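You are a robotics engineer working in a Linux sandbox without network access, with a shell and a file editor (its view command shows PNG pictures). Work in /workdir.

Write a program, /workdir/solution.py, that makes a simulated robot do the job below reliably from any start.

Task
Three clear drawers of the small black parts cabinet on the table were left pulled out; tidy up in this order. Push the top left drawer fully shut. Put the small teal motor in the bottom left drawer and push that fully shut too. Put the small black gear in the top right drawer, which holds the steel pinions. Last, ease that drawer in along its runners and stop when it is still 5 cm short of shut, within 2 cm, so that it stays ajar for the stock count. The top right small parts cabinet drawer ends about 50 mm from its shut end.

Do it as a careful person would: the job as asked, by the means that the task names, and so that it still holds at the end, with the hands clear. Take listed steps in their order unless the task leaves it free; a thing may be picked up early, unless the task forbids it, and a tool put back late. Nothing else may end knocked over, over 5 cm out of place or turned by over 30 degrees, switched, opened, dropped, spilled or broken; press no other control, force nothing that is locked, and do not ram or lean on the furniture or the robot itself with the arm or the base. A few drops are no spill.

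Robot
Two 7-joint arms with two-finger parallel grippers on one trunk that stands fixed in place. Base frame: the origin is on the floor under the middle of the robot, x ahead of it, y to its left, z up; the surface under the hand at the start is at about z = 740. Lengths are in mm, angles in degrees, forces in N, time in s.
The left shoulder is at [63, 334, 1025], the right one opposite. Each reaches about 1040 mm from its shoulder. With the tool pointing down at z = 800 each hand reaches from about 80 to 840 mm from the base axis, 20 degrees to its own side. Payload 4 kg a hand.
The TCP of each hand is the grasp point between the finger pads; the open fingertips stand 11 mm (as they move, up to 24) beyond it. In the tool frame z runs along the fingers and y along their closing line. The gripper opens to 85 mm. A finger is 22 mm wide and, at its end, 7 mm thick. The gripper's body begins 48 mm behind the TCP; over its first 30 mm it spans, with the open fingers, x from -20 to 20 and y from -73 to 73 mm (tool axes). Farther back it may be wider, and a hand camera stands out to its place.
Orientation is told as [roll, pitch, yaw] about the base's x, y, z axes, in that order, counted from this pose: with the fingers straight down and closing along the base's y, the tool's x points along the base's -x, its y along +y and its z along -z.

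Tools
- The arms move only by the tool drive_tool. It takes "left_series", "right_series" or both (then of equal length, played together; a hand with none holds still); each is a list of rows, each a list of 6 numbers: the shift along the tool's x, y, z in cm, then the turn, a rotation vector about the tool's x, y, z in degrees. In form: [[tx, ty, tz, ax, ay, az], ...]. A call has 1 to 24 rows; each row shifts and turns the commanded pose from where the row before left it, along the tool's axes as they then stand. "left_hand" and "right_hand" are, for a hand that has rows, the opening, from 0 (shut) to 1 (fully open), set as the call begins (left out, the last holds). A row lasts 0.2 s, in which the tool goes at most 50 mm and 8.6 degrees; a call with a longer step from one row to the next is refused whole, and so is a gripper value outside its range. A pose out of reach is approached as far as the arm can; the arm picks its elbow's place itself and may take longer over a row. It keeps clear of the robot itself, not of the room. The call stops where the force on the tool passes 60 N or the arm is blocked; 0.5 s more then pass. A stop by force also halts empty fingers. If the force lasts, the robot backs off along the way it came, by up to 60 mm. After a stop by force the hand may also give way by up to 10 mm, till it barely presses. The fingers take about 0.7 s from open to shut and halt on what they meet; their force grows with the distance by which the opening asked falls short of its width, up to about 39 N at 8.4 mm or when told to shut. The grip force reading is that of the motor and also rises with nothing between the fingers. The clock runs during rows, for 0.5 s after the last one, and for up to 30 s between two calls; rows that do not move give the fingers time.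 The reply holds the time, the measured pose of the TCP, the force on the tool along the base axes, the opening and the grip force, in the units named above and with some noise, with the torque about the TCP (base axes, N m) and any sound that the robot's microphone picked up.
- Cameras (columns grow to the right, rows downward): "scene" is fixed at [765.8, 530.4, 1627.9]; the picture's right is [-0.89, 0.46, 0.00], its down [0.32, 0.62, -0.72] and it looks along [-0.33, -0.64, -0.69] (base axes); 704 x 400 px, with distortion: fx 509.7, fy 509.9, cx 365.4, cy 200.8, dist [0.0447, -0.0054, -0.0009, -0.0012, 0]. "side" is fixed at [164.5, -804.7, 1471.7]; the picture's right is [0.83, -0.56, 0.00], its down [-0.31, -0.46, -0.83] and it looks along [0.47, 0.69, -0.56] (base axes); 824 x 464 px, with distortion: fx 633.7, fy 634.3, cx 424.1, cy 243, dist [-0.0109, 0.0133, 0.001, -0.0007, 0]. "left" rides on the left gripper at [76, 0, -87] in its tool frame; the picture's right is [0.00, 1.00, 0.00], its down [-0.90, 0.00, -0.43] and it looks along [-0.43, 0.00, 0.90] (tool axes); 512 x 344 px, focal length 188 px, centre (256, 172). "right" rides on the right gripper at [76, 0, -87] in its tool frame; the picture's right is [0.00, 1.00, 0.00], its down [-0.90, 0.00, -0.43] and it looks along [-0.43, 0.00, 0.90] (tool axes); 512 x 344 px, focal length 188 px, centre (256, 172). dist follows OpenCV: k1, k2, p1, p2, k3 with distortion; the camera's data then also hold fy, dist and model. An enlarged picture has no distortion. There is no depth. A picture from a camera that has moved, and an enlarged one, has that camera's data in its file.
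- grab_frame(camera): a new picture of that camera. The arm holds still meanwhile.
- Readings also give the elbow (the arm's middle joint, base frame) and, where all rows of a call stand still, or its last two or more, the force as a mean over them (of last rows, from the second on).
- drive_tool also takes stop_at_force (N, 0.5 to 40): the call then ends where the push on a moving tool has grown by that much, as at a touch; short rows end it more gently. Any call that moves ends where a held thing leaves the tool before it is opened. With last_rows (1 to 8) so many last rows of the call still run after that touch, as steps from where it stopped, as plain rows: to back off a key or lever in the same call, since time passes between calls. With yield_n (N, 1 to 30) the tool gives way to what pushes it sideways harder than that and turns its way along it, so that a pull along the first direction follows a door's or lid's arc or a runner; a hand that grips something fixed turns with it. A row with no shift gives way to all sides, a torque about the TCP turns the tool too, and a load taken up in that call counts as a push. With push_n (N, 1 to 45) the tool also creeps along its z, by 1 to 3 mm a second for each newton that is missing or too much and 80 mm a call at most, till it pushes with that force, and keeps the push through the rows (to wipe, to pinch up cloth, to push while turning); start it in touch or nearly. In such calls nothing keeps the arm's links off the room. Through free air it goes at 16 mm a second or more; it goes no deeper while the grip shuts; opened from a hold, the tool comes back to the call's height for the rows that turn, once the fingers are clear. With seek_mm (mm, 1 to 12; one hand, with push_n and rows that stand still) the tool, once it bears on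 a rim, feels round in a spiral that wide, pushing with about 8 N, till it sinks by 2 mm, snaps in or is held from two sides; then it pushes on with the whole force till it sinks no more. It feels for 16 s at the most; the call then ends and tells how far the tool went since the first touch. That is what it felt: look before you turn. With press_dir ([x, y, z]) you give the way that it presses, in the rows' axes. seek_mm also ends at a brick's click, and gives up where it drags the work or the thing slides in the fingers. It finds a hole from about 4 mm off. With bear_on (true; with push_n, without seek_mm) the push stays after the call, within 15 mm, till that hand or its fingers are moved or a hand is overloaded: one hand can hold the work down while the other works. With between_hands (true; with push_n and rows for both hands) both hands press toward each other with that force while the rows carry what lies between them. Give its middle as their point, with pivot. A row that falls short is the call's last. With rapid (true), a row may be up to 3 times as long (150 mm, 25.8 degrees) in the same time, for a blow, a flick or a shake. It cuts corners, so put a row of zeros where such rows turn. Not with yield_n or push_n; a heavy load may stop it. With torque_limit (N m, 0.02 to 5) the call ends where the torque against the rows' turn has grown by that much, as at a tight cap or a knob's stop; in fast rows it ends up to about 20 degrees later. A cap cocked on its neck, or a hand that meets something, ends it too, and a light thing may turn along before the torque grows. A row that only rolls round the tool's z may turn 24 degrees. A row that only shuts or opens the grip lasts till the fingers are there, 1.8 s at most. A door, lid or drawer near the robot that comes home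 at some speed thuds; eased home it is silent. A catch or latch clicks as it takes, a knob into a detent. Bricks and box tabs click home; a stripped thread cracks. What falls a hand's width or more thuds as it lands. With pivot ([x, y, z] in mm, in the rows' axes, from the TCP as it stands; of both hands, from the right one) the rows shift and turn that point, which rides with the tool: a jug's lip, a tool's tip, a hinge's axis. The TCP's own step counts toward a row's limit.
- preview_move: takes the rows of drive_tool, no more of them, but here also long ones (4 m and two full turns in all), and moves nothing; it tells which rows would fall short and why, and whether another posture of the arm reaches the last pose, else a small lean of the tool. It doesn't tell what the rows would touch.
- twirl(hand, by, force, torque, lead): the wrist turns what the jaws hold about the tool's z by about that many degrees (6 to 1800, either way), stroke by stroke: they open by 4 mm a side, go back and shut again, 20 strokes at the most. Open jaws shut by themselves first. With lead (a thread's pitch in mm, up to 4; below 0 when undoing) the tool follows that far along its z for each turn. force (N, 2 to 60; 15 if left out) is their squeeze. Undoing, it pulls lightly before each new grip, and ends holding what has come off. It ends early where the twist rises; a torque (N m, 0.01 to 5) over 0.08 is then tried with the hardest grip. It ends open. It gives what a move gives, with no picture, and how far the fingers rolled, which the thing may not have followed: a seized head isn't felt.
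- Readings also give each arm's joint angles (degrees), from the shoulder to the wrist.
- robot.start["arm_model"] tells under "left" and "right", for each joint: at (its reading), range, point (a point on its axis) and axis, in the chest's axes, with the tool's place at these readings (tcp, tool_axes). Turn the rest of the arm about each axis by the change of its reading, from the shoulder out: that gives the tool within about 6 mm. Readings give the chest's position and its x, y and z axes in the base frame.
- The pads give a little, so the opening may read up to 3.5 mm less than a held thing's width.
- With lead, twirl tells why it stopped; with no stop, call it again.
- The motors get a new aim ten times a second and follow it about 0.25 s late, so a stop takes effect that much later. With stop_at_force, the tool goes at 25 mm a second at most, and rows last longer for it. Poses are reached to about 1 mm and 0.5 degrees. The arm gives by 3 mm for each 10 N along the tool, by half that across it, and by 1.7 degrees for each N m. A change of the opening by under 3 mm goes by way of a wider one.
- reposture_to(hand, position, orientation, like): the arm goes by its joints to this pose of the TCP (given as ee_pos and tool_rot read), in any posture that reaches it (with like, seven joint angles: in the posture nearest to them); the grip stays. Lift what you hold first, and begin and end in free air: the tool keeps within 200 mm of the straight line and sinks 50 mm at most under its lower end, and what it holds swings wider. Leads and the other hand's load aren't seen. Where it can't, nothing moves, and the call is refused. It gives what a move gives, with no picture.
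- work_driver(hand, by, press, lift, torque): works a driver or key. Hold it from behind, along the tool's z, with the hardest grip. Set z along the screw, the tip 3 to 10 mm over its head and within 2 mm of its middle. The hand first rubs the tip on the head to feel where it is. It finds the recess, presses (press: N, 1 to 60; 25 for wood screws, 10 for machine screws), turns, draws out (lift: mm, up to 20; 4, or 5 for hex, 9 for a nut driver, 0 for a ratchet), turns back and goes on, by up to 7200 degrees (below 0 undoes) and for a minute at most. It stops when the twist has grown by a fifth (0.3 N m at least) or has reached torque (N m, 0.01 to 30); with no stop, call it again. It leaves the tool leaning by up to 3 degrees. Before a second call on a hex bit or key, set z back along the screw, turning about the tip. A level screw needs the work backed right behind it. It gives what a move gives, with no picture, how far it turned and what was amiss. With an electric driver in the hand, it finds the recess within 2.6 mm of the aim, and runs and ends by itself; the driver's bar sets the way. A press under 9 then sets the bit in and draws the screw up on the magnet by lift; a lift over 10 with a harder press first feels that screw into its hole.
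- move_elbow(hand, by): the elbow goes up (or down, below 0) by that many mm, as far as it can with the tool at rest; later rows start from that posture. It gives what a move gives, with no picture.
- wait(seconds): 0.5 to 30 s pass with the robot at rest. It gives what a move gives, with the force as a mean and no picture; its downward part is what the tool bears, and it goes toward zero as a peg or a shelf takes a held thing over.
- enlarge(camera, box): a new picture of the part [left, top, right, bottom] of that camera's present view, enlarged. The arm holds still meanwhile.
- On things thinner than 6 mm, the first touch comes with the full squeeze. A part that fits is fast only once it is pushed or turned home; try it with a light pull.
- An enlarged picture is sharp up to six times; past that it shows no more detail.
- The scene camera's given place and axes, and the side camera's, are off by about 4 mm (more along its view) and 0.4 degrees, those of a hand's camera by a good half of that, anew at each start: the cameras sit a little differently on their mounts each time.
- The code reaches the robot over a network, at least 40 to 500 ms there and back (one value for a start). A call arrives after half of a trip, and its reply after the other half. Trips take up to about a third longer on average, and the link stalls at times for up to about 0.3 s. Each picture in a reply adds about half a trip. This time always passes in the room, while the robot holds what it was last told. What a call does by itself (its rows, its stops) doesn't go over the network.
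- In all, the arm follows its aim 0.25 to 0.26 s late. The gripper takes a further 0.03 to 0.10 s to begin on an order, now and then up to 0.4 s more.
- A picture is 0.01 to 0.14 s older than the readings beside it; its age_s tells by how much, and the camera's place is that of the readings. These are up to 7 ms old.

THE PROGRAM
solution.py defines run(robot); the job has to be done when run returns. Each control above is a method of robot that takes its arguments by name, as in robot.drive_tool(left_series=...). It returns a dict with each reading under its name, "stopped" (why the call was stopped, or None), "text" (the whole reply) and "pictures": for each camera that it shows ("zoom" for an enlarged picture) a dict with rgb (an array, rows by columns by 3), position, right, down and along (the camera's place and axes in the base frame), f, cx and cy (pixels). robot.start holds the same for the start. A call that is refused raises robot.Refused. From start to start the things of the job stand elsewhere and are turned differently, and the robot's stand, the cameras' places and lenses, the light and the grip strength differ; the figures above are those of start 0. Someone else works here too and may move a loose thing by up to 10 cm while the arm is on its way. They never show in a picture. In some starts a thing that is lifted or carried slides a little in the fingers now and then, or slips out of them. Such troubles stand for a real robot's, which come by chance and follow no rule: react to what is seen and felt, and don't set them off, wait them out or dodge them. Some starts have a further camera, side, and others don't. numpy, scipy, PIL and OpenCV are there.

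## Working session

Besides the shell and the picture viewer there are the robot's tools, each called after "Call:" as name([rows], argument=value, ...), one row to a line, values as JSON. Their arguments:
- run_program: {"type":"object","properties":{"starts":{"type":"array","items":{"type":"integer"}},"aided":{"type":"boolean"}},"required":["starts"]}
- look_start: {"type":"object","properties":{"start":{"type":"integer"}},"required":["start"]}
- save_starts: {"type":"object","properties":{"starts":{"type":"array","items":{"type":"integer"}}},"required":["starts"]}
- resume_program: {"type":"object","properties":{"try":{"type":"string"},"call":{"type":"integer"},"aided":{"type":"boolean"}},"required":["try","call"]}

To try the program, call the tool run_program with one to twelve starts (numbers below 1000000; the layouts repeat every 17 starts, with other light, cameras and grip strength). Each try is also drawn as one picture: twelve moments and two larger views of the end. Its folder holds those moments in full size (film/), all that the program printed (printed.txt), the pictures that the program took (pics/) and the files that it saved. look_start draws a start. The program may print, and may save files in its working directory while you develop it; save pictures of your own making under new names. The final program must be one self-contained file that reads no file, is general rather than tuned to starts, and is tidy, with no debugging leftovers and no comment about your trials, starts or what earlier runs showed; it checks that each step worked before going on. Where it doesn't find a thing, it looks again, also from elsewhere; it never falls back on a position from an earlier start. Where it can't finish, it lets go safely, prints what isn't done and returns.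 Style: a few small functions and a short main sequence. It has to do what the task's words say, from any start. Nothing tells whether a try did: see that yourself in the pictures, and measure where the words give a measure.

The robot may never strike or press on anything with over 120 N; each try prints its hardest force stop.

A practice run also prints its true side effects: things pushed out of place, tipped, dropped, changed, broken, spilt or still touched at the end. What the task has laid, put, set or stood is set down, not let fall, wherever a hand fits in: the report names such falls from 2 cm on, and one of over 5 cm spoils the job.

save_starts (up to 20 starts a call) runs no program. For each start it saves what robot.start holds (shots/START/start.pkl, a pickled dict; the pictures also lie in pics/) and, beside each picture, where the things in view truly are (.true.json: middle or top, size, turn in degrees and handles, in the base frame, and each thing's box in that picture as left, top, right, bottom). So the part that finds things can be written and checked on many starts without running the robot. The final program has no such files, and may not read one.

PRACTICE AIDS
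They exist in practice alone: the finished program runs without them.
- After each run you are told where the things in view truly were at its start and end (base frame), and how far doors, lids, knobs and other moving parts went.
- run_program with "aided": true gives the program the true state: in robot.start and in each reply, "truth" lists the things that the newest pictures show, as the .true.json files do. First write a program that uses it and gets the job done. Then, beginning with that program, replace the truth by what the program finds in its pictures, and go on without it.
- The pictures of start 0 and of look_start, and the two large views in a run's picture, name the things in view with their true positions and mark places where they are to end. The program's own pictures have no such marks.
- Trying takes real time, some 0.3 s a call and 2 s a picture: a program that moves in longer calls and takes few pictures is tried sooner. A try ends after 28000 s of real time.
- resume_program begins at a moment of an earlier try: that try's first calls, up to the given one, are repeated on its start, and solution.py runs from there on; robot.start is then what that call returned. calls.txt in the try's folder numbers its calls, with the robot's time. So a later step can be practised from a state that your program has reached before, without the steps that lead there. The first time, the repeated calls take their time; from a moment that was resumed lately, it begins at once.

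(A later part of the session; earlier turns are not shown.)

View /workdir/v/ends.jpg

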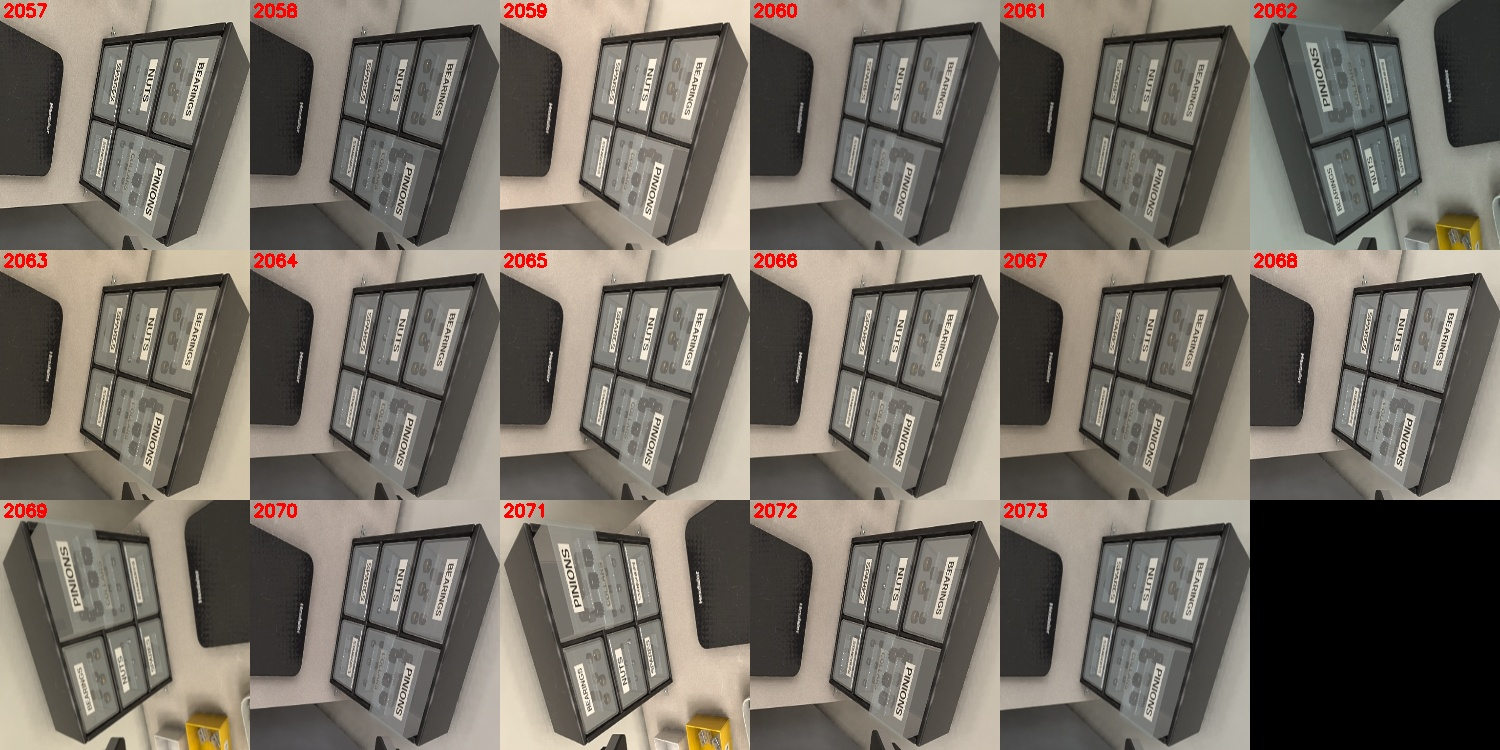

